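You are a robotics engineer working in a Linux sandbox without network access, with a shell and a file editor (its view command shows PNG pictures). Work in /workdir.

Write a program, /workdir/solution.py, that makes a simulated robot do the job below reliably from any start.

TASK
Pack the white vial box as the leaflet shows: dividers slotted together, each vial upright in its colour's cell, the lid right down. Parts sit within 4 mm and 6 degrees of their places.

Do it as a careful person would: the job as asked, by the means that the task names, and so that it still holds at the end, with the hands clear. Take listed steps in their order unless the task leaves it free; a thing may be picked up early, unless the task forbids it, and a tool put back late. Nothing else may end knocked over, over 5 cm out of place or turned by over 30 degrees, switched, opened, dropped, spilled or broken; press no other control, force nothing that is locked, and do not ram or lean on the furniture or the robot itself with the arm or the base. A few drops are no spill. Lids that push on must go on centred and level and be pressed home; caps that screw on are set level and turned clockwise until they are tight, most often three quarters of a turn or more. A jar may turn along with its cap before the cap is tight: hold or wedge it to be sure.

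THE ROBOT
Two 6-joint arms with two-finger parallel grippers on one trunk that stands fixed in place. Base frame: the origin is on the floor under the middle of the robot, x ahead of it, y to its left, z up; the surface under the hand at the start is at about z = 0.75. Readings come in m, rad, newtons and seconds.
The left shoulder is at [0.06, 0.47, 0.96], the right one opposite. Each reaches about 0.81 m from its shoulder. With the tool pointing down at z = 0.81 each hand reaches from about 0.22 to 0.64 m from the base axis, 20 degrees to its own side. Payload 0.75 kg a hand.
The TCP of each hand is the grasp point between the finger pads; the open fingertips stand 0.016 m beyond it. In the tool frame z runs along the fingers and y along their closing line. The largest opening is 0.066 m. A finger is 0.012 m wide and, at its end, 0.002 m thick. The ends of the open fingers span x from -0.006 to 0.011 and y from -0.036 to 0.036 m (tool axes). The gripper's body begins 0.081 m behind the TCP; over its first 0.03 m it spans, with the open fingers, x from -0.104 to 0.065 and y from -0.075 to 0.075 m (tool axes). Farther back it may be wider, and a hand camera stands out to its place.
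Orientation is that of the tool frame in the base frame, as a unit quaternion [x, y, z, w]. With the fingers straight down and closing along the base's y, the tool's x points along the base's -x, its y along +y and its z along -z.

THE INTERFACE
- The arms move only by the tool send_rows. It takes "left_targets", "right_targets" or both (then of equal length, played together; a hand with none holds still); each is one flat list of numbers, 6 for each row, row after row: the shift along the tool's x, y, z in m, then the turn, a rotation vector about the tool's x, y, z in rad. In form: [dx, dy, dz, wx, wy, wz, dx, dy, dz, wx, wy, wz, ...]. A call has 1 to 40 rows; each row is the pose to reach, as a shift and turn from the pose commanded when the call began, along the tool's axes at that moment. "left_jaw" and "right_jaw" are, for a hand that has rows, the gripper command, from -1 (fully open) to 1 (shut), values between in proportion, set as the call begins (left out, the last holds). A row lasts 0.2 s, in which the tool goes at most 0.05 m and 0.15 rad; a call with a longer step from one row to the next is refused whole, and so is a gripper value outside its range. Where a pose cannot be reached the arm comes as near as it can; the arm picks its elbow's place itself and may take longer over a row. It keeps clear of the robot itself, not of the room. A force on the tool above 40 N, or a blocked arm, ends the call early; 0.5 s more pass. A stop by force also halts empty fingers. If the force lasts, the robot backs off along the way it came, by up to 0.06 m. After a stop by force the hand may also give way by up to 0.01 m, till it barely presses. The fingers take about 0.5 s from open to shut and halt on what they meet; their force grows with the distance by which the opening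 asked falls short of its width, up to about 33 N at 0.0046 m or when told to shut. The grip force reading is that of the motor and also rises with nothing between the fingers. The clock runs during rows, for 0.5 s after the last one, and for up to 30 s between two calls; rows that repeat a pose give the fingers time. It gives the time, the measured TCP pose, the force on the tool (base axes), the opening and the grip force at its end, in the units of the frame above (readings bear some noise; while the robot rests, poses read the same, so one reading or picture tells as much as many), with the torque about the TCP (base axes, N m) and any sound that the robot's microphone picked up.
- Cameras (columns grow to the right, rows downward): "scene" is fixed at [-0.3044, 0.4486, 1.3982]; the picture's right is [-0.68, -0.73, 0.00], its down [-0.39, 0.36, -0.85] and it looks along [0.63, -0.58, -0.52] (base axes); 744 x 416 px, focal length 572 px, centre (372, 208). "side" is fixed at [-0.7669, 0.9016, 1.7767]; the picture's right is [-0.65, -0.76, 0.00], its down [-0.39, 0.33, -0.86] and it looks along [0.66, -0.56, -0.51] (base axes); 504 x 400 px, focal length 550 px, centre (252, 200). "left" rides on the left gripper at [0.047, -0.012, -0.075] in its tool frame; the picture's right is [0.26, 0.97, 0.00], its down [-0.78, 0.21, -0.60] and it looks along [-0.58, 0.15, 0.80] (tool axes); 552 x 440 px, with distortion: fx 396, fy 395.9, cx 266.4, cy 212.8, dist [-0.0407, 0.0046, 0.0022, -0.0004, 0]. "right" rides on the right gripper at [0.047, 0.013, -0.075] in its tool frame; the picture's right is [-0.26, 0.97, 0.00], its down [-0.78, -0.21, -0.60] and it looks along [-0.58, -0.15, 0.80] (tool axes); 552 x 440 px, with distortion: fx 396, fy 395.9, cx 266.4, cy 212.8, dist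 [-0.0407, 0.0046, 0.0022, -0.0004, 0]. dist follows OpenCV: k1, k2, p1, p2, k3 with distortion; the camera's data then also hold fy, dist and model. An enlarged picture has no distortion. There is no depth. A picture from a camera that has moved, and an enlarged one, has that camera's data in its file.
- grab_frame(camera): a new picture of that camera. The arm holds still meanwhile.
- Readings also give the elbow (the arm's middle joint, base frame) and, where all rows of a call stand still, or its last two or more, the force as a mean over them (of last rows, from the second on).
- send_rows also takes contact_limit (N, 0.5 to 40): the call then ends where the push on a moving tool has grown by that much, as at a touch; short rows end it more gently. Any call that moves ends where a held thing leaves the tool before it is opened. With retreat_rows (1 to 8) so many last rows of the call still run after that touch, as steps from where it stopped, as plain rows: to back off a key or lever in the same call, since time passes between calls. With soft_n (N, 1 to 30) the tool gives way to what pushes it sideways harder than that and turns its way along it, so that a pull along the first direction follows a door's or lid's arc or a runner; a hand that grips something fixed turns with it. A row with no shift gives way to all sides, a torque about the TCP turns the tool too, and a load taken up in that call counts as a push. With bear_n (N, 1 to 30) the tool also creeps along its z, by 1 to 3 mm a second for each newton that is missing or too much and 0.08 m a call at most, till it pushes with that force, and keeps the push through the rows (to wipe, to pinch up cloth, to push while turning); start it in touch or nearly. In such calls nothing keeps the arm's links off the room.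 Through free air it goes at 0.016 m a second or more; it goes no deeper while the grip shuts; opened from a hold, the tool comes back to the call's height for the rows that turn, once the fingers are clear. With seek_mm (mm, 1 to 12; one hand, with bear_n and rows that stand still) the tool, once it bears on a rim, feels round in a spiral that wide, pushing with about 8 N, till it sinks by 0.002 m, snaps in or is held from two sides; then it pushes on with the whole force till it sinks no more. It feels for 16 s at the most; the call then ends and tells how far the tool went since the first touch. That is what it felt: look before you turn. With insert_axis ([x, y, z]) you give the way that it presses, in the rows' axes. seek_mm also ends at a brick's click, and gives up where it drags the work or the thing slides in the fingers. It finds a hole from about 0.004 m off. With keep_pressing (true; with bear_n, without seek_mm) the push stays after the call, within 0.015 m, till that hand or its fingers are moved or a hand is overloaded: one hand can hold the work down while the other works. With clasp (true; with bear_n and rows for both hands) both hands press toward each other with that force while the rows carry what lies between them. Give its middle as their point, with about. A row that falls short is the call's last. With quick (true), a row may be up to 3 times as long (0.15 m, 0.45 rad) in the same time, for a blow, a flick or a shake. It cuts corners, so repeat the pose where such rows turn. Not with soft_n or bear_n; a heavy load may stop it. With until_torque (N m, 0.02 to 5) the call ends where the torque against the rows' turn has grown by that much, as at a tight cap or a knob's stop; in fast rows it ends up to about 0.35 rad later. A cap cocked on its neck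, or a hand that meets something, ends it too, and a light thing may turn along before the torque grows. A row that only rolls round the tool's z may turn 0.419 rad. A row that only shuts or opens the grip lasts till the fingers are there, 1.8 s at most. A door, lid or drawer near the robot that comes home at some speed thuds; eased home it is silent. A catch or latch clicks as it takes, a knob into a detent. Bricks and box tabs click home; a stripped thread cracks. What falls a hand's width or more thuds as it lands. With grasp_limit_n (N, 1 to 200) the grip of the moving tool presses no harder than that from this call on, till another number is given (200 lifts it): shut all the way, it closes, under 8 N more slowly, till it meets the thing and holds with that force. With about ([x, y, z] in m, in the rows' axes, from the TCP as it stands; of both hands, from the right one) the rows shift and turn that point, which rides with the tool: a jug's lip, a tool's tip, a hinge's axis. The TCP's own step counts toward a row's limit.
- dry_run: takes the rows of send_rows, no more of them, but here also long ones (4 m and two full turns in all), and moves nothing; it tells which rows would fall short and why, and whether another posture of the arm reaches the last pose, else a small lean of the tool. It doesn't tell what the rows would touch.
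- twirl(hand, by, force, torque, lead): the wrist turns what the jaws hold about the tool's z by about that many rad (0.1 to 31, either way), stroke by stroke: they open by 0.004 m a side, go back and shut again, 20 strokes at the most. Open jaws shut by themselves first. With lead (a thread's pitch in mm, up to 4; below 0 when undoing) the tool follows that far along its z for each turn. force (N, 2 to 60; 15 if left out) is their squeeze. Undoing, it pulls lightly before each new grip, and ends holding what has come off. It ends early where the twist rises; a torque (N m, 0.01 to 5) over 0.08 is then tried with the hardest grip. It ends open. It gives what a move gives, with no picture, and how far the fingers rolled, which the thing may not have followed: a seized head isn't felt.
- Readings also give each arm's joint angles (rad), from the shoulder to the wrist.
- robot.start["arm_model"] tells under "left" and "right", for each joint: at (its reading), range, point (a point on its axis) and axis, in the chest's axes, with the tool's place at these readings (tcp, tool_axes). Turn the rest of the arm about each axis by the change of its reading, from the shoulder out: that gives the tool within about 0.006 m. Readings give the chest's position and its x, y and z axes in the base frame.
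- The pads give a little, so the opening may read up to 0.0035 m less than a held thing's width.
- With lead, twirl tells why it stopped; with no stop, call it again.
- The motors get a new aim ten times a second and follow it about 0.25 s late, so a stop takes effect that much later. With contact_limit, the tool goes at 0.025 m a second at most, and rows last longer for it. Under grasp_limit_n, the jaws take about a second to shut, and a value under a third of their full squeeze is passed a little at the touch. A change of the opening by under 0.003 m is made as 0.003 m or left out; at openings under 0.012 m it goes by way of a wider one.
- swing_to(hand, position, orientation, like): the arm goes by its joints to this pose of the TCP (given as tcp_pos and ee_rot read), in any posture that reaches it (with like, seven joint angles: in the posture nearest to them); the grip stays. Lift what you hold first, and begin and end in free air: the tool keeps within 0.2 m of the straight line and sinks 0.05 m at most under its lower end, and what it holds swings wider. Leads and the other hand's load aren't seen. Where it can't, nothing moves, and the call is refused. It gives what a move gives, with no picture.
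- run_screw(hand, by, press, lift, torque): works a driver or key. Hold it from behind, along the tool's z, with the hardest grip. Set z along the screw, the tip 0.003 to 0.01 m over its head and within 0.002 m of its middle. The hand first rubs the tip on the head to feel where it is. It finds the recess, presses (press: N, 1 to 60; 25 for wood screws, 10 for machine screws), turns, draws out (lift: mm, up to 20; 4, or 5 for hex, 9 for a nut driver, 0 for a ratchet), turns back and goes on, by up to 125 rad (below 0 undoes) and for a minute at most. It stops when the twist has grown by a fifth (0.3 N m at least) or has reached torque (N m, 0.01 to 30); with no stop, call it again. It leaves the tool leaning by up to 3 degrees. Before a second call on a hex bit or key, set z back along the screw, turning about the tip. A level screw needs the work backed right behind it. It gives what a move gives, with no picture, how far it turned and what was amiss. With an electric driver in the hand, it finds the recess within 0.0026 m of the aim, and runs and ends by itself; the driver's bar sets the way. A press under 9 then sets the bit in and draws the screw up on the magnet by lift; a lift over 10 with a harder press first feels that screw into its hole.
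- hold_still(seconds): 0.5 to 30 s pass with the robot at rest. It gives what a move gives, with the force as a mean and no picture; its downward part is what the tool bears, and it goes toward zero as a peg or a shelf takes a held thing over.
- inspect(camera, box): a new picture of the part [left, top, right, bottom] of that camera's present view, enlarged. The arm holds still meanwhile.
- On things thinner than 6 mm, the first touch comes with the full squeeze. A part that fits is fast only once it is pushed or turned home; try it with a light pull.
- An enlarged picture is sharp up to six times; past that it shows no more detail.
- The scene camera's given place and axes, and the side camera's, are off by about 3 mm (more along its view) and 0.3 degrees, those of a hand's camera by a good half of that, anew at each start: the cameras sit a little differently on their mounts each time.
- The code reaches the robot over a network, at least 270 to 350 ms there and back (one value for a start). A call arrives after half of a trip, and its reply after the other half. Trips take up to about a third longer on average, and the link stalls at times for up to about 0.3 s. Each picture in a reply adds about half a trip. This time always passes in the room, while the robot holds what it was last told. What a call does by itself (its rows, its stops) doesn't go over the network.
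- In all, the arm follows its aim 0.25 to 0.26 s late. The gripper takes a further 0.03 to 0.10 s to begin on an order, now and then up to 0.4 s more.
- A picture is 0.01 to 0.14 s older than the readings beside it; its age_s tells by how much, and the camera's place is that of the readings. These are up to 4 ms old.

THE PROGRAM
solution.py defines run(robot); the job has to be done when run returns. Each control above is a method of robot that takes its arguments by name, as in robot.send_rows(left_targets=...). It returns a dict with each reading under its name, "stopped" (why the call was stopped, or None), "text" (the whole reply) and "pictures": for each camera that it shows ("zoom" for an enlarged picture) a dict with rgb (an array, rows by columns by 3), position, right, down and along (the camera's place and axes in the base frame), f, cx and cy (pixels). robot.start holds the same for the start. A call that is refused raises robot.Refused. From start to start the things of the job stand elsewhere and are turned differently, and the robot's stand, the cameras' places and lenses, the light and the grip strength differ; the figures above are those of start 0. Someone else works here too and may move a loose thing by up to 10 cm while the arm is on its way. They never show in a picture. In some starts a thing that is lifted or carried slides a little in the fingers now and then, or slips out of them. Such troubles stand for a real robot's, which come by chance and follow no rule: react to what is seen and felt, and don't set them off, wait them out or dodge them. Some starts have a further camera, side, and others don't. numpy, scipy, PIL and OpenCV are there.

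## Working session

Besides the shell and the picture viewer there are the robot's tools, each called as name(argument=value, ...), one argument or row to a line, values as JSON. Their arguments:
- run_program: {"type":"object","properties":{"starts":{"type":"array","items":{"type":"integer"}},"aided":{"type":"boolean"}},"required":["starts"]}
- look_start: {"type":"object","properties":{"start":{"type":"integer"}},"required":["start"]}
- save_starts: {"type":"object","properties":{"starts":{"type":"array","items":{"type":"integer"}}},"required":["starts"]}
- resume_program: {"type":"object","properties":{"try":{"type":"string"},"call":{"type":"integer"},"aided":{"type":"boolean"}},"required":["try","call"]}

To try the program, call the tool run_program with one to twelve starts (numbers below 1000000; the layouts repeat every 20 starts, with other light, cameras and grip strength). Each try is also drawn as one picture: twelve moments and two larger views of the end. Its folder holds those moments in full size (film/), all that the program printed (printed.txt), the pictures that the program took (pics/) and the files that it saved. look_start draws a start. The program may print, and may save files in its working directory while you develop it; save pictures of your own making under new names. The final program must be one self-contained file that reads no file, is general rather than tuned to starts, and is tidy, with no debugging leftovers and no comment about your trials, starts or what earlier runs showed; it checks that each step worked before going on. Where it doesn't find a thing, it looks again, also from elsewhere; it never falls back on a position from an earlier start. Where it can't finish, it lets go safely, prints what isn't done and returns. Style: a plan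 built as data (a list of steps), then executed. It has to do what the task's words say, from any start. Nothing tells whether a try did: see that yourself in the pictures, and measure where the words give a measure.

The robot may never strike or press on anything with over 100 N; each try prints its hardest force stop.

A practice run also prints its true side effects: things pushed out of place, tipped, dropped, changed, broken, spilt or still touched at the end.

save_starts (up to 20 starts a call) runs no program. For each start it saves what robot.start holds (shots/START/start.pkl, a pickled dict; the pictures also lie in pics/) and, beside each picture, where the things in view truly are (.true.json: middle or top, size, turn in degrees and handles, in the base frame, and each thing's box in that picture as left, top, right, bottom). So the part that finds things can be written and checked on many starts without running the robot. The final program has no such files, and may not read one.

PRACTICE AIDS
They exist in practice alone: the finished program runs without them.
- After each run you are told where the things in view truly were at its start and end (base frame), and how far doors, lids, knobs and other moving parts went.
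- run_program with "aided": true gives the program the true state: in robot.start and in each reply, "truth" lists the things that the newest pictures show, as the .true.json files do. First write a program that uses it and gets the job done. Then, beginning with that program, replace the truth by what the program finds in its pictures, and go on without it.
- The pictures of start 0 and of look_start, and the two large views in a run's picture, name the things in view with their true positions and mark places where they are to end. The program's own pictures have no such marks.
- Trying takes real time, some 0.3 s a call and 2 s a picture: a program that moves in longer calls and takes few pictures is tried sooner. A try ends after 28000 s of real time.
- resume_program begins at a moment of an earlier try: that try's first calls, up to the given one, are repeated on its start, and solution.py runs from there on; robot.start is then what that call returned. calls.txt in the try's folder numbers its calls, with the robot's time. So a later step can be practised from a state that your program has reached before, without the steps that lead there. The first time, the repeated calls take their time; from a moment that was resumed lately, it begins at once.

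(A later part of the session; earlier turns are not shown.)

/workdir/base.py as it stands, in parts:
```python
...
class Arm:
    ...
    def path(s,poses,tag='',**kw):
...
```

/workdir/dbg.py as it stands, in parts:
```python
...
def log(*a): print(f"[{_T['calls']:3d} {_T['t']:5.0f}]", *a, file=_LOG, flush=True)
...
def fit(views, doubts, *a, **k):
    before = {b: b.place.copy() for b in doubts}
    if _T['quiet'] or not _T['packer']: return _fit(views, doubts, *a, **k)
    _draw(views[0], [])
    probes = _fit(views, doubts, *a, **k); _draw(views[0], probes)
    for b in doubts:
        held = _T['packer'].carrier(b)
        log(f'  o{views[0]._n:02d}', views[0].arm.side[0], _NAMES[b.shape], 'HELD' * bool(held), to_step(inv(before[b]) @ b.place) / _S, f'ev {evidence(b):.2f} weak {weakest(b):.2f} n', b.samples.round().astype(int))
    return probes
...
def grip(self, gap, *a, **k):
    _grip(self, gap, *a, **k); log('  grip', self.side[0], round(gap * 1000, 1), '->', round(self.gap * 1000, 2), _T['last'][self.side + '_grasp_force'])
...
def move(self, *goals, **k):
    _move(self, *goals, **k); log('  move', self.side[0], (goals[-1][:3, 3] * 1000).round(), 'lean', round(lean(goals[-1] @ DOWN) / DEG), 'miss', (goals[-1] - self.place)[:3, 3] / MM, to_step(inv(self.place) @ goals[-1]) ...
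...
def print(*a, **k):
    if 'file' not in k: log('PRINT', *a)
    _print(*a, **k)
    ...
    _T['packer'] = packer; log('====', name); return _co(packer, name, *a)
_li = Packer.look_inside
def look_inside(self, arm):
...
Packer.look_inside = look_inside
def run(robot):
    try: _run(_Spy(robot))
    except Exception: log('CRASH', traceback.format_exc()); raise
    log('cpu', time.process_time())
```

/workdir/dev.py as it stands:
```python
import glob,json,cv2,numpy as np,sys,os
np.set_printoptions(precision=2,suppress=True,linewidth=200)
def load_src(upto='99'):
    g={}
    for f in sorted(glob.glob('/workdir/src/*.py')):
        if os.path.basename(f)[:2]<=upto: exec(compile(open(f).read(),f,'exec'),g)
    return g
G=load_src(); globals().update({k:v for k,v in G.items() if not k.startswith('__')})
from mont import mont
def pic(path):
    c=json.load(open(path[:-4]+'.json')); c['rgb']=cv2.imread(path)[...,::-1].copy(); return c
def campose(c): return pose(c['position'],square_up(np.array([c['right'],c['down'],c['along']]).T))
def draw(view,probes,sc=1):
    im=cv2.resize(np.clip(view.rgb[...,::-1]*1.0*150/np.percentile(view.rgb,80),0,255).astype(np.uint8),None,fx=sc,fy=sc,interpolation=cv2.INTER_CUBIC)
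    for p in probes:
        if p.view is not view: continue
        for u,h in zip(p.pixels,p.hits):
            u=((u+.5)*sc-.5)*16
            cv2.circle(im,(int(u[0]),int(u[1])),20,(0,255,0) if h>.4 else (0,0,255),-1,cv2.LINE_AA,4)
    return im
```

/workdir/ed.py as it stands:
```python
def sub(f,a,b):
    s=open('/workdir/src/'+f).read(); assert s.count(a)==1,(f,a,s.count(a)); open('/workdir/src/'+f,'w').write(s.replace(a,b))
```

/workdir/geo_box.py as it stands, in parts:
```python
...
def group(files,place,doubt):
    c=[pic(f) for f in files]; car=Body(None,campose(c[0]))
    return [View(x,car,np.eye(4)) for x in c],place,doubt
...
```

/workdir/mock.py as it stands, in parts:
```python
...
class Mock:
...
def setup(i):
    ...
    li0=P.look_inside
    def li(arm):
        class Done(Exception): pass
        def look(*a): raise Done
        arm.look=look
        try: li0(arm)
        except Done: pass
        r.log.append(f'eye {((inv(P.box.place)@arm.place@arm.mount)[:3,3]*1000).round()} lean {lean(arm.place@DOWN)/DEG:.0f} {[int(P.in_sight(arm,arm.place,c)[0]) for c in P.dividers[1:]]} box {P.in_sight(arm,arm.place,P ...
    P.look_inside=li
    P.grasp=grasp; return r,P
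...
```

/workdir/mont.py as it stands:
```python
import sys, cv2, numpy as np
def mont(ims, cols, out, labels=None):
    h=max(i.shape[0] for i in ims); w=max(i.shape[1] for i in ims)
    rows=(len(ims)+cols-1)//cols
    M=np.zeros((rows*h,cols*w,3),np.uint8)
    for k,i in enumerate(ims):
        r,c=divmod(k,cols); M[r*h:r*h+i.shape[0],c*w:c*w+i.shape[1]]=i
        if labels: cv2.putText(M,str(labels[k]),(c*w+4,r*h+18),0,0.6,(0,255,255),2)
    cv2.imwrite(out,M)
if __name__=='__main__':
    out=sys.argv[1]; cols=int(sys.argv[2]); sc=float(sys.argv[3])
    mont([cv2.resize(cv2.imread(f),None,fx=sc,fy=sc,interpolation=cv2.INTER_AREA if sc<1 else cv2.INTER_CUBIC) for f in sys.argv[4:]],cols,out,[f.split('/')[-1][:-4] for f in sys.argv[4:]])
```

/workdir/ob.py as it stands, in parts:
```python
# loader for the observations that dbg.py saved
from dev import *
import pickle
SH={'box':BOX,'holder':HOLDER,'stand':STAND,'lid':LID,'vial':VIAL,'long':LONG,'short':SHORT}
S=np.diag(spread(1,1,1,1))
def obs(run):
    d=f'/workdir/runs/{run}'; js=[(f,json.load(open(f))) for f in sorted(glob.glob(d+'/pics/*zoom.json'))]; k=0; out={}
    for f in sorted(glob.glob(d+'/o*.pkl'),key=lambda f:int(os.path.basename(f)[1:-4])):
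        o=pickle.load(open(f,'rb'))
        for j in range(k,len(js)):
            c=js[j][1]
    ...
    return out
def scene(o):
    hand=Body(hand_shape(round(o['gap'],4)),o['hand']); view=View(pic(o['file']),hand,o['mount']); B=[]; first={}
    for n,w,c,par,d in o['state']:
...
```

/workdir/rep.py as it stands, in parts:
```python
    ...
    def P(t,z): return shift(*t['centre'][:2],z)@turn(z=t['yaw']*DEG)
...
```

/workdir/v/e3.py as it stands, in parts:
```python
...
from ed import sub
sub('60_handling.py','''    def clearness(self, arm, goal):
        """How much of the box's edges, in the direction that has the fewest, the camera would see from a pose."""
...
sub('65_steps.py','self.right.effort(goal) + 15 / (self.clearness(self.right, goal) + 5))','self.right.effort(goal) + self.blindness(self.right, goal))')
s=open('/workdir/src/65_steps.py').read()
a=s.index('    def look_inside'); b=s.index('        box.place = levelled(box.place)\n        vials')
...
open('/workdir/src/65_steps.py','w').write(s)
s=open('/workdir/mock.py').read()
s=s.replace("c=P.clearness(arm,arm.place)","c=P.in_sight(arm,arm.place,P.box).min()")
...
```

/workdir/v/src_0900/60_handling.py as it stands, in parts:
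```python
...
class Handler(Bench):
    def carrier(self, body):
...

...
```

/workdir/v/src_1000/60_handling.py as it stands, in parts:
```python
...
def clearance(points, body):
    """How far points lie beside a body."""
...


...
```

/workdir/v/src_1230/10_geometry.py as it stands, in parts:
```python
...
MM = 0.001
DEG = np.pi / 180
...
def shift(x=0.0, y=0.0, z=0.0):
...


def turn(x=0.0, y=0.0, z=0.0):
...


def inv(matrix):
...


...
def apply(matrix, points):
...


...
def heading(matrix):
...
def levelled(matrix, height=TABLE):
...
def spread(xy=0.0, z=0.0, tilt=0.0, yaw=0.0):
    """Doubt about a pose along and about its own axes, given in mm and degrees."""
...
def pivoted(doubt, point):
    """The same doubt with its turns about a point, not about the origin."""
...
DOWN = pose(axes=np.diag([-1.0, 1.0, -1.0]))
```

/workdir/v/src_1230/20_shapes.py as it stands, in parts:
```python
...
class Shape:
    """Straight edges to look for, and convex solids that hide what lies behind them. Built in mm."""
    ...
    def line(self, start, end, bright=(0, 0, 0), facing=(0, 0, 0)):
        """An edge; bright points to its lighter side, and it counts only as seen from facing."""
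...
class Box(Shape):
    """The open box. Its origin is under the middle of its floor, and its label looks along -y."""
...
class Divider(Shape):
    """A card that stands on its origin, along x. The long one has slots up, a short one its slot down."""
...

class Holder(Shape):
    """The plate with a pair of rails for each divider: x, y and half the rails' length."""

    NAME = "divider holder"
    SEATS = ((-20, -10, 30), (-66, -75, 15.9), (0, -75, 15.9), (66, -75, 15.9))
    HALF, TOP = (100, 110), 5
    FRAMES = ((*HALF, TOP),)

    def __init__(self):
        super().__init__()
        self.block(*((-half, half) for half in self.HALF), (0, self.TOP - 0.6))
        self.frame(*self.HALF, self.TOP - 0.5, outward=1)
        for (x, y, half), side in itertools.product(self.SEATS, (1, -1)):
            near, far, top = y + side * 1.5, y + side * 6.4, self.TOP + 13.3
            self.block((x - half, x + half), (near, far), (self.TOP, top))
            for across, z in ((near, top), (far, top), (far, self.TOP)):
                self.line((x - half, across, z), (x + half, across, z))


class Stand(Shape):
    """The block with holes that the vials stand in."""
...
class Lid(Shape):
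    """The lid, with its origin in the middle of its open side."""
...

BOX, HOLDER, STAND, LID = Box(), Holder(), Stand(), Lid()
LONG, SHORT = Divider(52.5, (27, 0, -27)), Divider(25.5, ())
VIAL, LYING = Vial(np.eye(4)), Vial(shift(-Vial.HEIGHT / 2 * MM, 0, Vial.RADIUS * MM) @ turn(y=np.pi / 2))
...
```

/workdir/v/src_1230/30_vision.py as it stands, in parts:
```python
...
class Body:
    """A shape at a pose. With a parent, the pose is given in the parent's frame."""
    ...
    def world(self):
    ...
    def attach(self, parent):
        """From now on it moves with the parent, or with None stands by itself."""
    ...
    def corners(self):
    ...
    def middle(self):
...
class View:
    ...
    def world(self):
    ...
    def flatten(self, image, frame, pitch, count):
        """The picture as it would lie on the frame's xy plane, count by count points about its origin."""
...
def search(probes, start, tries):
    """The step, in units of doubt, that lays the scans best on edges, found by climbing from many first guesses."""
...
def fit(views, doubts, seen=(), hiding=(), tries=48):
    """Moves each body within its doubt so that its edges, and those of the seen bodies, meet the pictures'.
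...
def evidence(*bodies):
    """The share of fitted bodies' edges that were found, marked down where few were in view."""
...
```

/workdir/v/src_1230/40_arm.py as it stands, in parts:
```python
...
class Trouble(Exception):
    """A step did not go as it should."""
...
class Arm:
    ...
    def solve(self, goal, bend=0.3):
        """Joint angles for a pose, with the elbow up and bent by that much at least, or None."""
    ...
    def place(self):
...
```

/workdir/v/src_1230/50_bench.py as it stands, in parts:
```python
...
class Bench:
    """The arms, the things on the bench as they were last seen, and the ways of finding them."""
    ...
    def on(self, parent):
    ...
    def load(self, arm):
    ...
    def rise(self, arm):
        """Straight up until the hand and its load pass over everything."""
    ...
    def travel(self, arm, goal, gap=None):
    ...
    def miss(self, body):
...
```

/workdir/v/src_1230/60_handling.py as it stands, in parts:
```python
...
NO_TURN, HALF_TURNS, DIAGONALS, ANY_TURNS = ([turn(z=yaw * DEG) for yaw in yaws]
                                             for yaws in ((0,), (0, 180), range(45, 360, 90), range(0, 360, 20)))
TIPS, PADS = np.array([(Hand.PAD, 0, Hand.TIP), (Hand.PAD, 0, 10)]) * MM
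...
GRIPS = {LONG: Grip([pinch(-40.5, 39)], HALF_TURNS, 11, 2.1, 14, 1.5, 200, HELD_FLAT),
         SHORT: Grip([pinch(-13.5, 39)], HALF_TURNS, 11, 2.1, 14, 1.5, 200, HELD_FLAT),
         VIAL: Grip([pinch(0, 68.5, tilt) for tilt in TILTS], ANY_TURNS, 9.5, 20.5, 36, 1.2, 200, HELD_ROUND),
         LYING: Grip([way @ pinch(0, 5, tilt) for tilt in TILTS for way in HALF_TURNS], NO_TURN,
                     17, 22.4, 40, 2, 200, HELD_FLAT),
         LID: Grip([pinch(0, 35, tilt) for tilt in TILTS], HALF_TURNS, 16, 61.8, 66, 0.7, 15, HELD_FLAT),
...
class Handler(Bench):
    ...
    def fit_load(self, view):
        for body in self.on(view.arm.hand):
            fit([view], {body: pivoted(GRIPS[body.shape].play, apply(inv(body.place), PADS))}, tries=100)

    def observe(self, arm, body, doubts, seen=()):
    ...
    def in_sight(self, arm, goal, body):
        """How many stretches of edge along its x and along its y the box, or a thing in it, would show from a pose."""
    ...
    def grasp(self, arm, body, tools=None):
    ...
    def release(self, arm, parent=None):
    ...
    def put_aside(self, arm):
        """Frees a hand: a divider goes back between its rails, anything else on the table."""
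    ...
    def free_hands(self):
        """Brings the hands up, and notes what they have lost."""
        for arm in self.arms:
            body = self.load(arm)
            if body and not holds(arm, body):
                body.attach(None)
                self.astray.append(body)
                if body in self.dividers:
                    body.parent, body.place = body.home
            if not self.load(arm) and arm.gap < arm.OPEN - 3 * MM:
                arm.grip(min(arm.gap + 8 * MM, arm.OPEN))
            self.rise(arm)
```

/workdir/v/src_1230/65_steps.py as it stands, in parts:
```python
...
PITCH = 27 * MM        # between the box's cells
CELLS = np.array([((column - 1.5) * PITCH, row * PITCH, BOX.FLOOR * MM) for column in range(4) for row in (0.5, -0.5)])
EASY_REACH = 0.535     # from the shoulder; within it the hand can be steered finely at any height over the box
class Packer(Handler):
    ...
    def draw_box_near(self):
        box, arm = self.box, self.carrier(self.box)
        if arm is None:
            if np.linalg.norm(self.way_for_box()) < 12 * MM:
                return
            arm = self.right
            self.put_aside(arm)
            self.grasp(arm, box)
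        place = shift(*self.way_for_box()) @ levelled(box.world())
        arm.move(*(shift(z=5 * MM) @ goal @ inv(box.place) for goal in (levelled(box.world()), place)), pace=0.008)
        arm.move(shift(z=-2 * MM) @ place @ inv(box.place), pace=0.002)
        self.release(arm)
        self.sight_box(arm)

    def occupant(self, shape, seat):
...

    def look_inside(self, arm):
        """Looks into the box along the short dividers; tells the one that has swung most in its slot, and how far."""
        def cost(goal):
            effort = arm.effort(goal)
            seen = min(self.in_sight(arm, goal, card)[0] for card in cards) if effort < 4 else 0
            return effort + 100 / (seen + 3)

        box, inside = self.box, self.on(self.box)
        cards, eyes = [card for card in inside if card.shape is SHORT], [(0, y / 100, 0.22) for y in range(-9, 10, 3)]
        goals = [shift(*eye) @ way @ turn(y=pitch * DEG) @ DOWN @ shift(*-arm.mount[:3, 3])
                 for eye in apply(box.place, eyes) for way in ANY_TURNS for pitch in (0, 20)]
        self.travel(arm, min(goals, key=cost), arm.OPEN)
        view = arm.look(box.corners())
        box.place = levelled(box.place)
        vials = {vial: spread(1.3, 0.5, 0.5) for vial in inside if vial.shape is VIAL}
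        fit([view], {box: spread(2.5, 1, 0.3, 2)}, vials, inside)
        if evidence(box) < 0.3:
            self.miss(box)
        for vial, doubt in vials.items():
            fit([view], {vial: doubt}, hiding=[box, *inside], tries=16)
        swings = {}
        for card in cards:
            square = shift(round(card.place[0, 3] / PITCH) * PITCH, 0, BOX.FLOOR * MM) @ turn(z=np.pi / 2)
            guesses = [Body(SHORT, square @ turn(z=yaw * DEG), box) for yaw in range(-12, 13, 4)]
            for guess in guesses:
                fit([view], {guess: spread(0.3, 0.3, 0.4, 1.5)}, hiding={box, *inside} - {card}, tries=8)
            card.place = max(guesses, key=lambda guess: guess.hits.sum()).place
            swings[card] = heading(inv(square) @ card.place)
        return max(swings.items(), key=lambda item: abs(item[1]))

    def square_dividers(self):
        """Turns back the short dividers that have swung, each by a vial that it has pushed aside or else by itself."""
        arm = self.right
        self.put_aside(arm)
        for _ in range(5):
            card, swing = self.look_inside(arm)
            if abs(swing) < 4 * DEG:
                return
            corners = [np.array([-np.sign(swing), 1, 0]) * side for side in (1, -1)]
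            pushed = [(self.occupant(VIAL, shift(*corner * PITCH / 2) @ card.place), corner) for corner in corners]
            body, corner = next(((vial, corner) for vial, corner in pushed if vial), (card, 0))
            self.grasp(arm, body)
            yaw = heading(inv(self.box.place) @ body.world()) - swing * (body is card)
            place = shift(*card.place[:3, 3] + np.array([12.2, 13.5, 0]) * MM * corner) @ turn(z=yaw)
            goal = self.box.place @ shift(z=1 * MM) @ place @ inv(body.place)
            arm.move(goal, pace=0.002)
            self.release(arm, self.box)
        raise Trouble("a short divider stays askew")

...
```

```bash
cd /workdir; for s in 21 42 24 26 28 30; do echo == $s; grep "INSIDE\|PRINT\|STOPPED\|SOUND\|SEAT lid" runs/036_start$s/log.txt | cut -c1-200 | sed 's/np.float64//g' | awk '{$1=$1};1' ; done; F=""; for s in 21 42 24 26 28 30; do n=$(grep -B1 INSIDE runs/036_start$s/log.txt | grep -o "o[0-9][0-9]" | head -1); F="$F runs/036_start$s/$n.jpg"; done; python3 mont.py v/m.png 3 0.9 $F
```

```text
== 21
[642 1037] INSIDE [((0.3), (-0.1)), ((27.3), (-0.2)), ((-26.8), (-0.3))] eye [ -2.2 -32.6 218.5]
[681 1108] SEAT lid [-0.2 0.5 0.5] lean 0.2 ev 0.74
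[681 1108] PRINT The box is packed.
== 42
[597 968] INSIDE [((-0.0), (-4.1)), ((26.6), (-0.6)), ((-27.3), (-0.6))] eye [ -1.8 -30. 217.5]
[612 994] INSIDE [((-0.5), (-1.0)), ((26.7), (-0.3)), ((-27.3), (-0.6))] eye [ -0.8 -28.7 221.9]
[649 1056] SEAT lid [-0.3 0.2 0. ] lean 0.4 ev 0.74
[649 1056] PRINT The box is packed.
== 24
[661 1051] INSIDE [((27.1), (-0.8)), ((0.0), (4.1)), ((-26.9), (0.4))] eye [ 1.4 -62.4 218. ]
[677 1078] INSIDE [((27.1), (-0.8)), ((0.4), (-3.3)), ((-26.8), (1.9))] eye [ -0. -31.8 219.5]
[714 1138] SEAT lid [-0.3 -0.1 -0.8] lean 0.1 ev 0.83
[715 1143] PRINT The box is packed.
== 26
[659 1101] INSIDE [((0.0), (-0.2)), ((27.1), (-0.3)), ((-26.9), (0.4))] eye [ -0.3 -32.5 218.3]
[727 1220] SEAT lid [-0.2 0.1 -0.2] lean 0.2 ev 0.79
[728 1224] PRINT The box is packed.
== 28
[599 978] INSIDE [((-0.1), (0.9)), ((26.9), (-0.1)), ((-27.0), (-0.4))] eye [ -2. 29.3 217.2]
[636 1052] SEAT lid [-0.2 0.3 0.6] lean 0.4 ev 0.63
[636 1052] PRINT The box is packed.
== 30
[685 1123] INSIDE [((-0.0), (2.0)), ((27.2), (0.3)), ((-27.0), (0.1))] eye [ 0.4 -27.7 219.1]
[722 1183] SEAT lid [-0. -0.1 -0.4] lean 0.1 ev 0.69
[723 1186] PRINT The box is packed.
```

View /workdir/v/m.png

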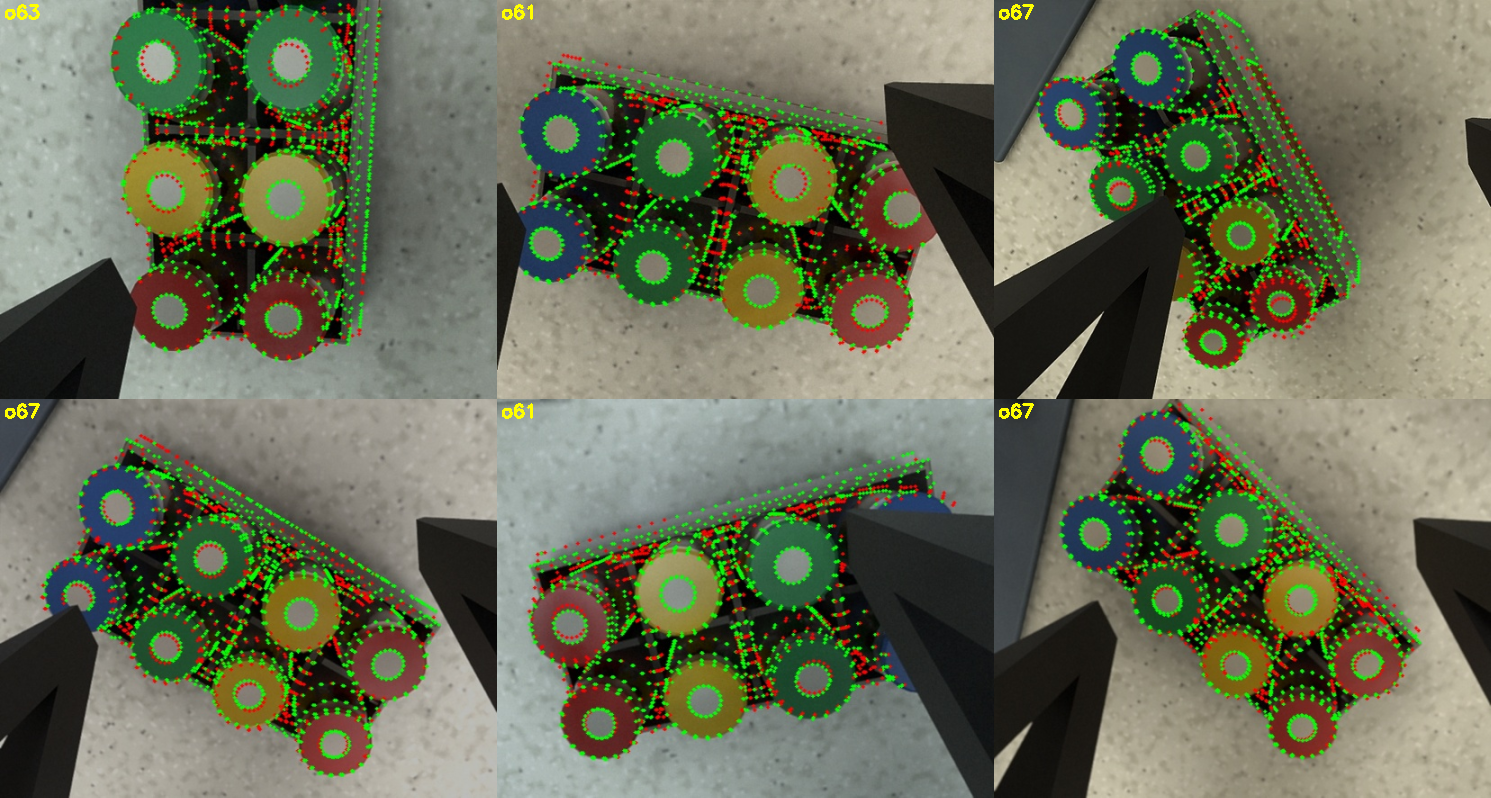

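```bash
cd /workdir && cat > t1.py <<'EOF'
from ob import *
import re
ims=[]
for run in ('036_start42','036_start24'):
    O=obs(run); L=open(f'runs/{run}/log.txt').read().splitlines()
    for k,l in enumerate(L):
        if 'INSIDE' in l:
            n=re.search(r'o\d\d',L[k-1]).group(); view,B=scene(O[n]); box=B[0]
            im=view.flatten(view.rgb,box.world()@shift(z=.0531),.0002,620)[130:490]
            im=(255*(im/255.)**.5).astype(np.uint8); cv2.imwrite(f'v/t{len(ims)}.png',im[::-1,:,::-1]); ims.append(f'v/t{len(ims)}.png')
os.system('python3 mont.py v/m.png 2 1 '+' '.join(ims))
EOF
python3 t1.py; sed -n '/dividers square/,/==== lid/p' runs/036_start24/log.txt | grep -v " r short\| r vial  " | cut -c1-130;  sed -n '/dividers square/,/==== lid/p' runs/036_start42/log.txt | grep -v " r short\| r vial  " | cut -c1-130
```

```text
[658  1044] ==== dividers square
[659  1049]   move r [309. -66. 881.] lean 20 miss [2.2 0.2 2. ] [ 0.  -0.2 -0.2] gap 65.9
[661  1051]   o67 r box  [ 0.2  0.2  0.7 -0.3 -0.2  0. ] ev 0.64 weak 0.54 n [216  27  14]
[661  1051] INSIDE [(np.float64(27.1), np.float64(-0.8)), (np.float64(0.0), np.float64(4.1)), (np.float64(-26.9), np.float64(0.4))
[662  1056]   move r [362. -81. 866.] lean 0 miss [ 0.1 -1.2 -0.3] [ 0.1 -0.1 -0.4] gap 65.9
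[665  1060]   move r [367. -84. 865.] lean 1 miss [ 1.  -0.2 -1.6] [-0.3  0.2 -0.1] gap 35.9
[666  1061]   glide z 91.8 miss [-0.4 -0.3  0.2] rot [-0.3  0.2 -0.1] F [1.1 1.1 1.7]
[667  1063]   glide z 84.6 miss [-0.1 -0.1  0.4] rot [-0.2  0.1 -0.1] F [0.4 1.6 2.5]
[668  1064]   glide z 78.0 miss [ 0.1  0.1 -0.8] rot [-0.3  0.2 -0.1] F [0.8 1.  1.1]
[669  1065]   glide z 72.2 miss [-0.  -0.4  0.3] rot [-0.3  0.2 -0. ] F [0.8 1.1 2.1]
[670  1067]   grip r 0 -> 19.2 26.5
[671  1068]   move r [361. -82. 838.] lean 0 miss [0.5 0.5 0.5] [ 0.2 -0.1 -0. ] gap 19.2
[672  1069]   grip r 31.5 -> 31.2 0.0
[673  1071]   move r [360. -83. 860.] lean 1 miss [1.1 0.3 1. ] [ 0.4 -0.2 -0.2] gap 31.2
[674  1072]   move r [359. -83. 866.] lean 1 miss [1.6 1.  0.9] [ 0.2 -0.1 -0. ] gap 31.2
[675  1077]   move r [341. -82. 882.] lean 20 miss [1.5 0.3 0.7] [-0.3 -0.1  0.3] gap 66.0
[677  1078]   o69 r box  [-0.  -0.3  0.6 -0.4 -0.2 -0. ] ev 0.66 weak 0.53 n [227  29  10]
[677  1078] INSIDE [(np.float64(27.1), np.float64(-0.8)), (np.float64(0.4), np.float64(-3.3)), (np.float64(-26.8), np.float64(1.9)
[677  1078] ==== lid
[594   961] ==== dividers square
[595   966]   move r [ 364. -181.  883.] lean 20 miss [ 0.8 -0.2  1.3] [ 0.1 -0.1  0.1] gap 66.0
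[597   968]   o61 r box  [ 1.1  0.1  1.9 -0.2  0.1 -0. ] ev 0.56 weak 0.17 n [139  22   5]
[597   968] INSIDE [(np.float64(-0.0), np.float64(-4.1)), (np.float64(26.6), np.float64(-0.6)), (np.float64(-27.3), np.float64(-0.
[598   973]   move r [ 391. -187.  866.] lean 0 miss [-1.2 -0.6 -0.3] [-0.   0.   0.1] gap 66.0
[601   977]   move r [ 397. -190.  865.] lean 1 miss [ 0.2 -0.3 -0.5] [ 0.2 -0.2  0.1] gap 36.0
[602   978]   glide z 92.0 miss [-0.4 -0.5  0.1] rot [ 0.3 -0.2 -0.1] F [-0.2 -0.2  3. ]
[603   980]   glide z 84.3 miss [0.2 0.3 0.8] rot [ 0.2 -0.1 -0.1] F [0.1 0.4 2.4]
[604   981]   glide z 77.9 miss [ 0.1  0.2 -0.6] rot [ 0.2 -0.1 -0.1] F [ 1.1 -0.1  1.5]
[605   982]   glide z 73.1 miss [-0.2  0.3 -0.5] rot [ 0.3 -0.1 -0.2] F [0.2 1.1 1.7]
[606   984]   grip r 0 -> 18.9 29.3
[607   985]   move r [ 391. -186.  840.] lean 0 miss [-0.2 -0.6  0.4] [-0.1 -0.1 -0.1] gap 18.9
[608   988]   grip r 31.5 -> 31.8 0.0
[609   989]   move r [ 391. -185.  861.] lean 0 miss [ 0.9 -0.2  0.5] [-0.1 -0.   0.1] gap 31.8
[610   993]   move r [ 348. -203.  885.] lean 20 miss [-1.8 -0.2 -0.8] [ 0.1  0.3 -0.1] gap 65.7
[612   994]   o63 r box  [ 0.2 -0.4  1.2 -0.1  0.1  0.1] ev 0.57 weak 0.21 n [139  12   3]
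[612   994] INSIDE [(np.float64(-0.5), np.float64(-1.0)), (np.float64(26.7), np.float64(-0.3)), (np.float64(-27.3), np.float64(-0.
[612   994] ==== lid
```

View /workdir/v/m.png

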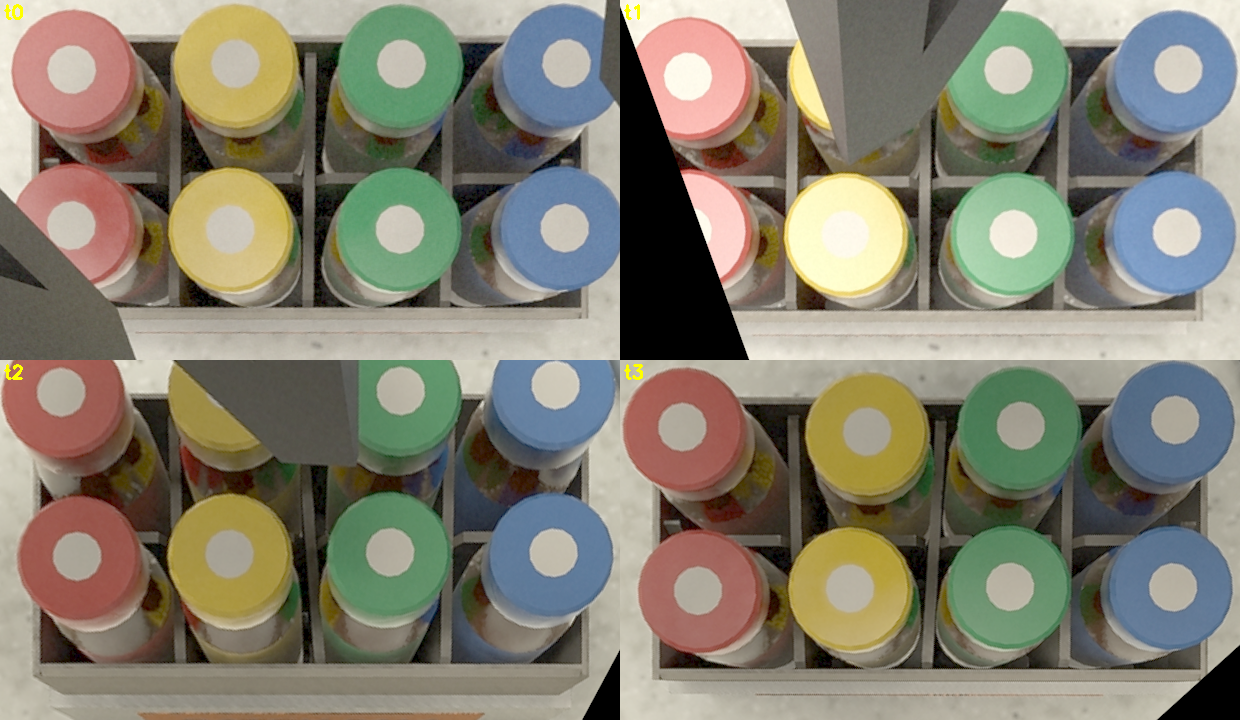

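```bash
cd /workdir && cat > t1.py <<'EOF'
from ob import *
import re
CREST=Shape()
for side in (1,-1): CREST.line((-24,side*1.05,50),(24,side*1.05,50),(0,-side,0))
for run in sorted(glob.glob('runs/036_start*')):
    run=run[5:]; O=obs(run); L=open(f'runs/{run}/log.txt').read().splitlines()
    for k,l in enumerate(L):
        if 'INSIDE' in l:
            n=re.search(r'o\d\d',L[k-1]).group(); view,B=scene(O[n]); box=B[0]; inside=[b for b in B if b.parent is box]
            vials={v:spread(1.3,.5,.5) for v in inside if v.shape is VIAL}
            fit([view], {box: spread(2.5, 1, 0.3, 2)}, vials, inside)
            for vial, doubt in vials.items(): fit([view], {vial: doubt}, hiding=[box, *inside], tries=16)
            out=[]
            for x in (-27,0,27):
                sq=shift(x*MM,0,BOX.FLOOR*MM)@turn(z=np.pi/2)
                gs=[Body(CREST,sq@turn(z=y*DEG),box) for y in range(-12,13,3)]
                for g in gs: fit([view],{g:spread((0,0.4),0.3,0,1.5)},hiding=[box,*vials],tries=8)
                gs.sort(key=lambda g:-g.hits.sum()); yaw=lambda g:heading(inv(sq)@g.place)/DEG
                alt=next((g for g in gs if abs(yaw(g)-yaw(gs[0]))>2.5),gs[0])
                out.append(f'{yaw(gs[0]):5.1f} ({gs[0].hits.sum():4.1f}/{gs[0].samples.sum():2.0f}) alt {yaw(alt):5.1f} ({alt.hits.sum():4.1f})')
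            print(run[-2:],' | '.join(out))
EOF
python3 t1.py
```

```text
21  -0.4 (11.4/12) alt   2.7 ( 3.4) |  -0.1 (22.4/24) alt   5.4 ( 4.1) |  -0.1 (11.5/13) alt  -5.7 ( 2.3)
24   1.9 (10.3/12) alt  -3.0 ( 5.3) |   3.8 (14.0/17) alt   0.3 ( 5.3) |  -0.7 (11.2/14) alt  -3.3 ( 6.6)
24   1.8 (15.8/16) alt  -2.4 ( 5.3) |  -3.2 (16.8/21) alt  -6.0 ( 6.8) |  -0.7 ( 8.6/11) alt  -5.4 ( 5.2)
26   0.3 (10.1/12) alt  -2.5 ( 5.4) |  -0.2 (17.9/24) alt  -9.8 ( 4.2) |  -0.2 ( 9.2/11) alt   2.7 ( 4.2)
28   0.0 (10.5/14) alt  -5.8 ( 3.1) |   0.9 (20.2/24) alt  -9.5 ( 5.2) |  -0.1 (10.2/11) alt  -5.7 ( 3.4)
30  -0.0 ( 8.8/11) alt  -5.8 ( 4.0) |   1.9 (16.0/22) alt   4.7 ( 6.3) |   0.3 ( 9.5/13) alt  -2.5 ( 5.1)
42   2.5 ( 6.1/13) alt  -3.0 ( 3.2) |   2.9 ( 5.9/24) alt  -3.9 ( 5.7) |  -3.4 ( 2.0/10) alt   9.3 ( 1.9)
42  -0.6 ( 9.6/12) alt   3.0 ( 3.9) |  -3.8 ( 6.2/18) alt   9.2 ( 3.6) |   3.1 ( 3.5/12) alt   5.9 ( 2.5)
```

```bash
cd /workdir && sed -i 's/spread((0,0.4),0.3,0,1.5)/spread((0,1.0),0,0,2)/; s/tries=8/tries=16/; s/range(-12,13,3)/range(-12,13,4)/' t1.py && python3 t1.py; sed -i 's/fit(\[view\], {box: spread(2.5, 1, 0.3, 2)}, vials, inside)/fit([view], {box: spread(2, 0.3, 0.1, 2)}, hiding=inside)/' t1.py; echo; python3 t1.py
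```

```text
21  -0.4 (11.8/12) alt -12.2 ( 3.7) |  -0.0 (22.9/24) alt  -7.8 ( 3.5) |  -0.2 (12.9/13) alt   3.0 ( 4.2)
24   1.5 (11.3/12) alt  -3.4 ( 4.6) |   4.1 (14.5/17) alt  12.4 ( 4.8) |  -0.9 (13.9/14) alt   2.9 ( 3.8)
24   1.5 (15.8/16) alt  -3.6 ( 4.4) |  -3.4 (20.0/21) alt -11.2 ( 6.0) |  -0.9 (11.4/12) alt   3.2 ( 4.3)
26   0.3 ( 9.7/12) alt  -2.8 ( 4.9) |  -0.5 (18.6/24) alt  11.1 ( 5.1) |  -0.3 ( 9.7/11) alt  -3.2 ( 4.8)
28  -0.0 (10.9/14) alt   2.5 ( 5.9) |   0.9 (20.3/24) alt   9.5 ( 5.2) |  -0.1 (10.2/11) alt  -2.7 ( 5.5)
30  -0.1 ( 8.8/11) alt   2.6 ( 5.5) |   2.1 (16.0/22) alt  -3.6 ( 3.9) |   0.3 ( 9.0/13) alt  -2.7 ( 5.0)
42  -0.6 (12.8/14) alt   2.7 ( 5.6) |  -0.8 (20.0/23) alt   4.5 ( 4.2) |  -0.6 ( 8.4/ 9) alt   3.7 ( 3.8)
42  -0.6 (12.9/13) alt   3.7 ( 3.5) |  -0.6 (15.5/17) alt   5.2 ( 4.2) |  -1.1 ( 9.4/11) alt   3.4 ( 3.5)

21  -0.5 (11.4/12) alt -12.3 ( 3.8) |  -0.1 (22.9/24) alt   9.2 ( 5.0) |  -0.3 (12.9/13) alt   2.9 ( 4.2)
24   1.5 (11.5/12) alt  -3.6 ( 4.7) |   4.1 (14.4/17) alt  -2.7 ( 5.1) |  -0.9 (13.9/14) alt   2.6 ( 4.3)
24   1.5 (15.8/16) alt  -3.3 ( 5.1) |  -3.3 (20.0/21) alt -11.1 ( 5.9) |  -0.8 (12.9/13) alt  -4.5 ( 4.7)
26   0.2 ( 9.6/13) alt   2.8 ( 7.2) |  -0.3 (18.6/24) alt  11.9 ( 5.3) |  -0.2 ( 9.1/11) alt  -3.0 ( 5.7)
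28  -0.3 (11.8/15) alt   3.1 ( 4.6) |   0.8 (19.8/24) alt   9.4 ( 5.0) |  -0.0 (10.3/12) alt  -2.5 ( 6.0)
30  -0.1 ( 8.8/11) alt  -2.8 ( 6.1) |   2.2 (16.4/22) alt -11.9 ( 4.3) |   0.0 ( 9.4/12) alt   3.0 ( 5.3)
42  -0.6 (14.1/15) alt   2.9 ( 5.2) |  -0.6 (19.4/24) alt  -9.1 ( 3.9) |  -0.6 ( 8.8/ 9) alt  -3.3 ( 4.7)
42  -0.6 (12.9/13) alt   3.5 ( 3.5) |  -0.5 (15.5/17) alt   7.8 ( 4.6) |  -1.1 ( 9.4/11) alt   3.4 ( 3.5)
```

```bash
cd /workdir && cat > v/e4.py <<'EOF'
import sys; sys.path.insert(0,'/workdir')
from ed import sub
sub('20_shapes.py','''class Holder(Shape):''','''class Crest(Shape):
    """The top edge alone of a short divider, which is all that shows of it between the vials."""

    def __init__(self):
        super().__init__()
        for y in (-Divider.HALF_THICK, Divider.HALF_THICK):
            self.line((-24, y, Divider.HEIGHT), (24, y, Divider.HEIGHT), (0, -y, 0))


class Holder(Shape):''')
sub('20_shapes.py','BOX, HOLDER, STAND, LID = Box(), Holder(), Stand(), Lid()','BOX, HOLDER, STAND, LID, CREST = Box(), Holder(), Stand(), Lid(), Crest()')
s=open('/workdir/src/65_steps.py').read()
a=s.index('    def look_inside'); b=s.index('    def square_dividers')
s=s[:a]+'''    def look_inside(self, arm, cards):
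        """A picture down into the box along the short dividers, to which the box and its vials are fitted."""
        def cost(goal):
            effort = arm.effort(goal)
            return effort + sum(50 / (self.in_sight(arm, goal, card)[0] + 3) for card in cards if effort < np.inf)

        box, inside = self.box, self.on(self.box)
        goals = [shift(*apply(box.place, (0, y * MM, 0.22))) @ way @ turn(y=pitch * DEG) @ DOWN @ shift(*-arm.mount[:3, 3])
                 for y in range(-90, 91, 30) for way in ANY_TURNS for pitch in (0, 20)]
        self.travel(arm, min(goals, key=cost), arm.OPEN)
        view, box.place = arm.look(box.corners()), levelled(box.place)
        fit([view], {box: spread(2, 0.3, 0.1, 2)}, hiding=inside)
        if evidence(box) < 0.3:
            self.miss(box)
        for vial in (body for body in inside if body.shape is VIAL):
            fit([view], {vial: spread(1.3, 0.5, 0.5)}, hiding=[box, *inside], tries=16)
        return view

    def swing(self, view, card):
        """Fits a short divider by its top edge, and tells how far it has turned in its slot."""
        square = shift(round(card.place[0, 3] / PITCH) * PITCH, 0, BOX.FLOOR * MM) @ turn(z=np.pi / 2)
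        guesses = [Body(CREST, square @ turn(z=yaw * DEG), self.box) for yaw in range(-12, 13, 4)]
        for guess in guesses:
            fit([view], {guess: spread((0, 1), yaw=2)}, hiding={self.box, *self.on(self.box)} - {card}, tries=16)
        best = max(guesses, key=lambda guess: guess.hits.sum())
        if evidence(best) < 0.15:
            raise Trouble("a short divider does not show in its place")
        card.place = best.place
        return heading(inv(square) @ card.place)

'''+s[b:]
s=s.replace('''        arm = self.right
        self.put_aside(arm)
        for _ in range(5):
            card, swing = self.look_inside(arm)
            if abs(swing) < 4 * DEG:
''','''        arm, cards = self.right, [card for card in self.dividers if card.shape is SHORT]
        self.put_aside(arm)
        for _ in range(5):
            view = self.look_inside(arm, cards)
            swing, card = max(((self.swing(view, card), card) for card in cards), key=lambda item: abs(item[0]))
            if abs(swing) < 4.5 * DEG:
''').replace('np.array([12.2, 13.5, 0])','np.array([12.7, 13.5, 0])')
open('/workdir/src/65_steps.py','w').write(s)
s=open('/workdir/dbg.py').read()
a=s.index('_li = Packer.look_inside'); b=s.index('def run(robot)')
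s=s[:a]+'''_sw = Packer.swing
def swing(self, view, card):
    _T['quiet'] += 1
    try: r = _sw(self, view, card)
    finally: _T['quiet'] -= 1
    log(f'INSIDE o{view._n} x {card.place[0, 3] / MM:.1f} swing {r / DEG:.1f}'); return r
Packer.swing = swing
'''+s[b:]
open('/workdir/dbg.py','w').write(s)
s=open('/workdir/mock.py').read()
s=s.replace('def li(arm):','def li(arm,cards):').replace('li0(arm)','li0(arm,cards)').replace("; return None,0\n","\n    P.swing=lambda *a:0\n")
open('/workdir/mock.py','w').write(s)
EOF
python3 v/e4.py; python3 mock.py 0 10 | sed 's/l0>r0 //g'; python3 - <<'EOF'
import glob,re,numpy as np
for f in sorted(glob.glob('/workdir/runs/03[256]_start*/log.txt')):
    out=[]
    for l in open(f):
        m=re.search(r'(o\d+) (\w) (\w+) HELD \[(.*?)\] ev ([\d.]+)',l)
        if m:
            v=np.array(m.group(4).split(),float)
            if np.abs(v[:3]).max()>1.5 or np.abs(v[3:]).max()>1.8 or float(m.group(5))<.3: out.append(f'{m.group(1)} {m.group(3)} {v} {m.group(5)}')
    print(f[14:-8],out)
EOF
```

```text
0 20s 450 box [-6. -6.]  r0 r0 r0 r0 r0 eye [  0. -60. 220.] lean 20 [11, 11, 24] box [218  19] r0  {} 
10 23s 483 box [-91. -49.] r0 r0 r0 r0 r0 eye [  0.  60. 220.] lean 20 [24, 11, 11] box [141  11] r0  {} 
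032_start0 ['o60 vial [ 1.3  0.2 -2.8  0.1 -0.7  0. ] 0.62']
032_start11 ['o06 long [ 1.8 -0.   1.6  0.  -2.4 -0. ] 0.31', 'o09 long [-1.8  0.1 -1.9 -0.   2.4  0.2] 0.61', 'o81 vial [ 1.4  0.2 -1.7  0.1 -1.7 -0. ] 0.59', 'o98 lid [ 0.6  0.2 -4.4  0.3 -0.4  0.2] 0.59', 'o113 lid [-1.9 -0.   0.  -0.   2.7  0. ] 0.41']
032_start17 ['o08 short [-3.6  0.  -1.2 -0.   3.8  0.1] 0.50']
032_start19 ['o54 lying [-1.7  0.   0.9 -0.   0.   0.1] 0.50']
035_start23 []
035_start25 []
035_start31 []
035_start39 ['o42 lying [-0.   0.  -0.2 -0.   1.4 -0.1] 0.25']
036_start21 []
036_start24 []
036_start26 ['o08 short [-3.4 -0.1 -1.  -0.2  3.9 -0.1] 0.50', 'o12 short [-2.9 -0.1 -1.  -0.2  3.4 -0. ] 0.55', 'o69 lid [-0.5  0.1 -3.5  0.2  1.   0. ] 0.45']
036_start28 ['o56 vial [-1.9  0.2  0.8  0.3  1.2 -0. ] 0.59']
036_start30 []
036_start42 ['o18 vial [-0.1  2.   1.2  1.5  0.1  0. ] 0.59']
```

```bash
cd /workdir && cat > v/e5.py <<'EOF'
import sys; sys.path.insert(0,'/workdir')
from ed import sub
sub('60_handling.py','''        for body in self.on(view.arm.hand):
            fit([view], {body: pivoted(GRIPS[body.shape].play, apply(inv(body.place), PADS))}, tries=100)
''','''        """Finds how the load sits in the fingers; where it has slid far, by a wider search."""
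        for body in self.on(view.arm.hand):
            doubt = pivoted(GRIPS[body.shape].play, apply(inv(body.place), PADS))
            guesses = [Body(body.shape, body.place, body.parent) for _ in range(2)]
            for guess, width in zip(guesses, (1, 2.5)):
                fit([view], {guess: doubt * width}, tries=100)
            body.place = guesses[int(evidence(guesses[1]) > evidence(guesses[0]) + 0.05)].place
''')
sub('60_handling.py','''                body.attach(None)
                self.astray.append(body)
                if body in self.dividers:
                    body.parent, body.place = body.home
''','''                body.parent, body.place = body.home if body in self.dividers else (None, levelled(body.world()))
                self.astray.append(body)
''')
s=open('/workdir/dbg.py').read()
s=s.replace("held = _T['packer'].carrier(b)","held = _T['packer'].carrier(b)")
open('/workdir/dbg.py','w').write(s)
EOF
python3 v/e5.py
cat > x7.py <<'EOF'
# ---- development only: injected troubles (wrong beliefs, deliberate drops), to practise the recoveries
_E = {'pending': None, 'rng': None}
def _elsewhere(P, bodies):
    rng = _E['rng']; c = bodies[0].world()[:3, 3]
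    for _ in range(300):
        a = rng.uniform(0, 2 * np.pi); d = np.array([np.cos(a), np.sin(a), 0]) * rng.uniform(.04, .095)
        if .25 < (c + d)[0] < .47 and min(np.linalg.norm((c + d - arm.shoulder)[:2]) for arm in (P.arms if bodies[0].shape not in (BOX, LID, HOLDER) else [P.right])) < .5: break
    M = shift(*c + d) @ turn(z=rng.uniform(-.7, .7)) @ shift(*-c)
    for b in bodies: b.place = M @ b.place
    log('INJECT belief', str(bodies[0]), d / MM)
_cross = Bench.cross
def cross(self, arm, goal, gap=None):
    global EASY_REACH
    e = _E['pending']; body = self.load(arm)
    if e and e[0] == 'drop' and body and (e[1] == arm.side or arm is self.right):
        _E['pending'] = None; self.rise(arm)
        if e[2]: arm.move(shift(*(goal - arm.place)[:3, 3] * e[2]) @ arm.place) if arm.solve(shift(*(goal - arm.place)[:3, 3] * e[2]) @ arm.place) is not None else None
        log('INJECT drop', str(body), arm.side, e[2], body.world()[:3, 3] / MM)
        arm.grip(min(arm.gap + 6 * MM, arm.OPEN)); arm.grip(0); arm.synced = False
        raise Trouble('(injected) it has left the hand')
    _cross(self, arm, goal, gap)
Bench.cross = cross
_bring = Handler.bring
def bring(self, arm, *a):
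    global EASY_REACH
    e = _E['pending']
    if e and e[0] == 'box':
        _E['pending'] = None
        if e[1]: EASY_REACH = max(np.linalg.norm((apply(self.box.world(), CELLS) - self.right.shoulder)[:, :2], axis=1).max() - .012, .47)
        _elsewhere(self, [self.box])
    return _bring(self, arm, *a)
Handler.bring = bring
_co2 = carry_out
def carry_out(P, name, action, args):
    if _E['rng'] is None: _E['rng'] = np.random.default_rng(int(abs(P.left.read[:3, 3].sum() + P.right.read[:3, 3].prod()) * 1e6) + SEED)
    rng = _E['rng']; u = rng.random(); _E['pending'] = None; _T['packer'] = P
    if action is Packer.set_divider:
        if u < .2: _E['pending'] = ('box', True)
        elif u < .27: _elsewhere(P, [P.holder])
    elif action is Packer.pack_vial:
        if u < DROPS: _E['pending'] = ('drop', rng.choice(['left', 'right']), rng.choice([0, .3, .6, .9]))
        elif u < DROPS + .08: _E['pending'] = ('box', rng.random() < .7)
        elif u < DROPS + .14:
            for v in [v for v in P.on(None) if v.colour == args[0]]: _elsewhere(P, [v])
        elif u < DROPS + .18: _elsewhere(P, [P.stand] + [v for v in P.on(None) if v.shape is VIAL and clearance(v.middle(), P.stand) == 0])
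    elif action is Packer.square_dividers and u < .7:
        k = rng.integers(4); x = (-1, 1, -1, 1)[k]; vial = P.occupant(VIAL, shift(x * PITCH / 2, (1, 1, -1, -1)[k] * PITCH / 2)); way = rng.choice([-1, 1])
        log('INJECT swing'); P.grasp(P.right, vial); P.right.move(shift(*P.box.place[:3, 0] * way * 4.5 * MM) @ P.right.place, pace=0.002); P.release(P.right, P.box)
    elif action is Packer.close_box:
        if u < .3: _E['pending'] = ('drop', 'right', rng.choice([0, .3, .6]))
        elif u < .6: _elsewhere(P, [P.lid])
        elif u < .8: _E['pending'] = ('box', False)
    return _co2(P, name, action, args)
SEED, DROPS = 0, .17
EOF
python3 mock.py 0 | sed 's/l0>r0 //g'; python3 build.py dbg.py x7.py; cp -r src v/src_1320
```

```text
0 25s 450 box [-6. -6.]  r0 r0 r0 r0 r0 eye [  0. -60. 220.] lean 20 [11, 11, 24] box [218  19] r0  {} 
```

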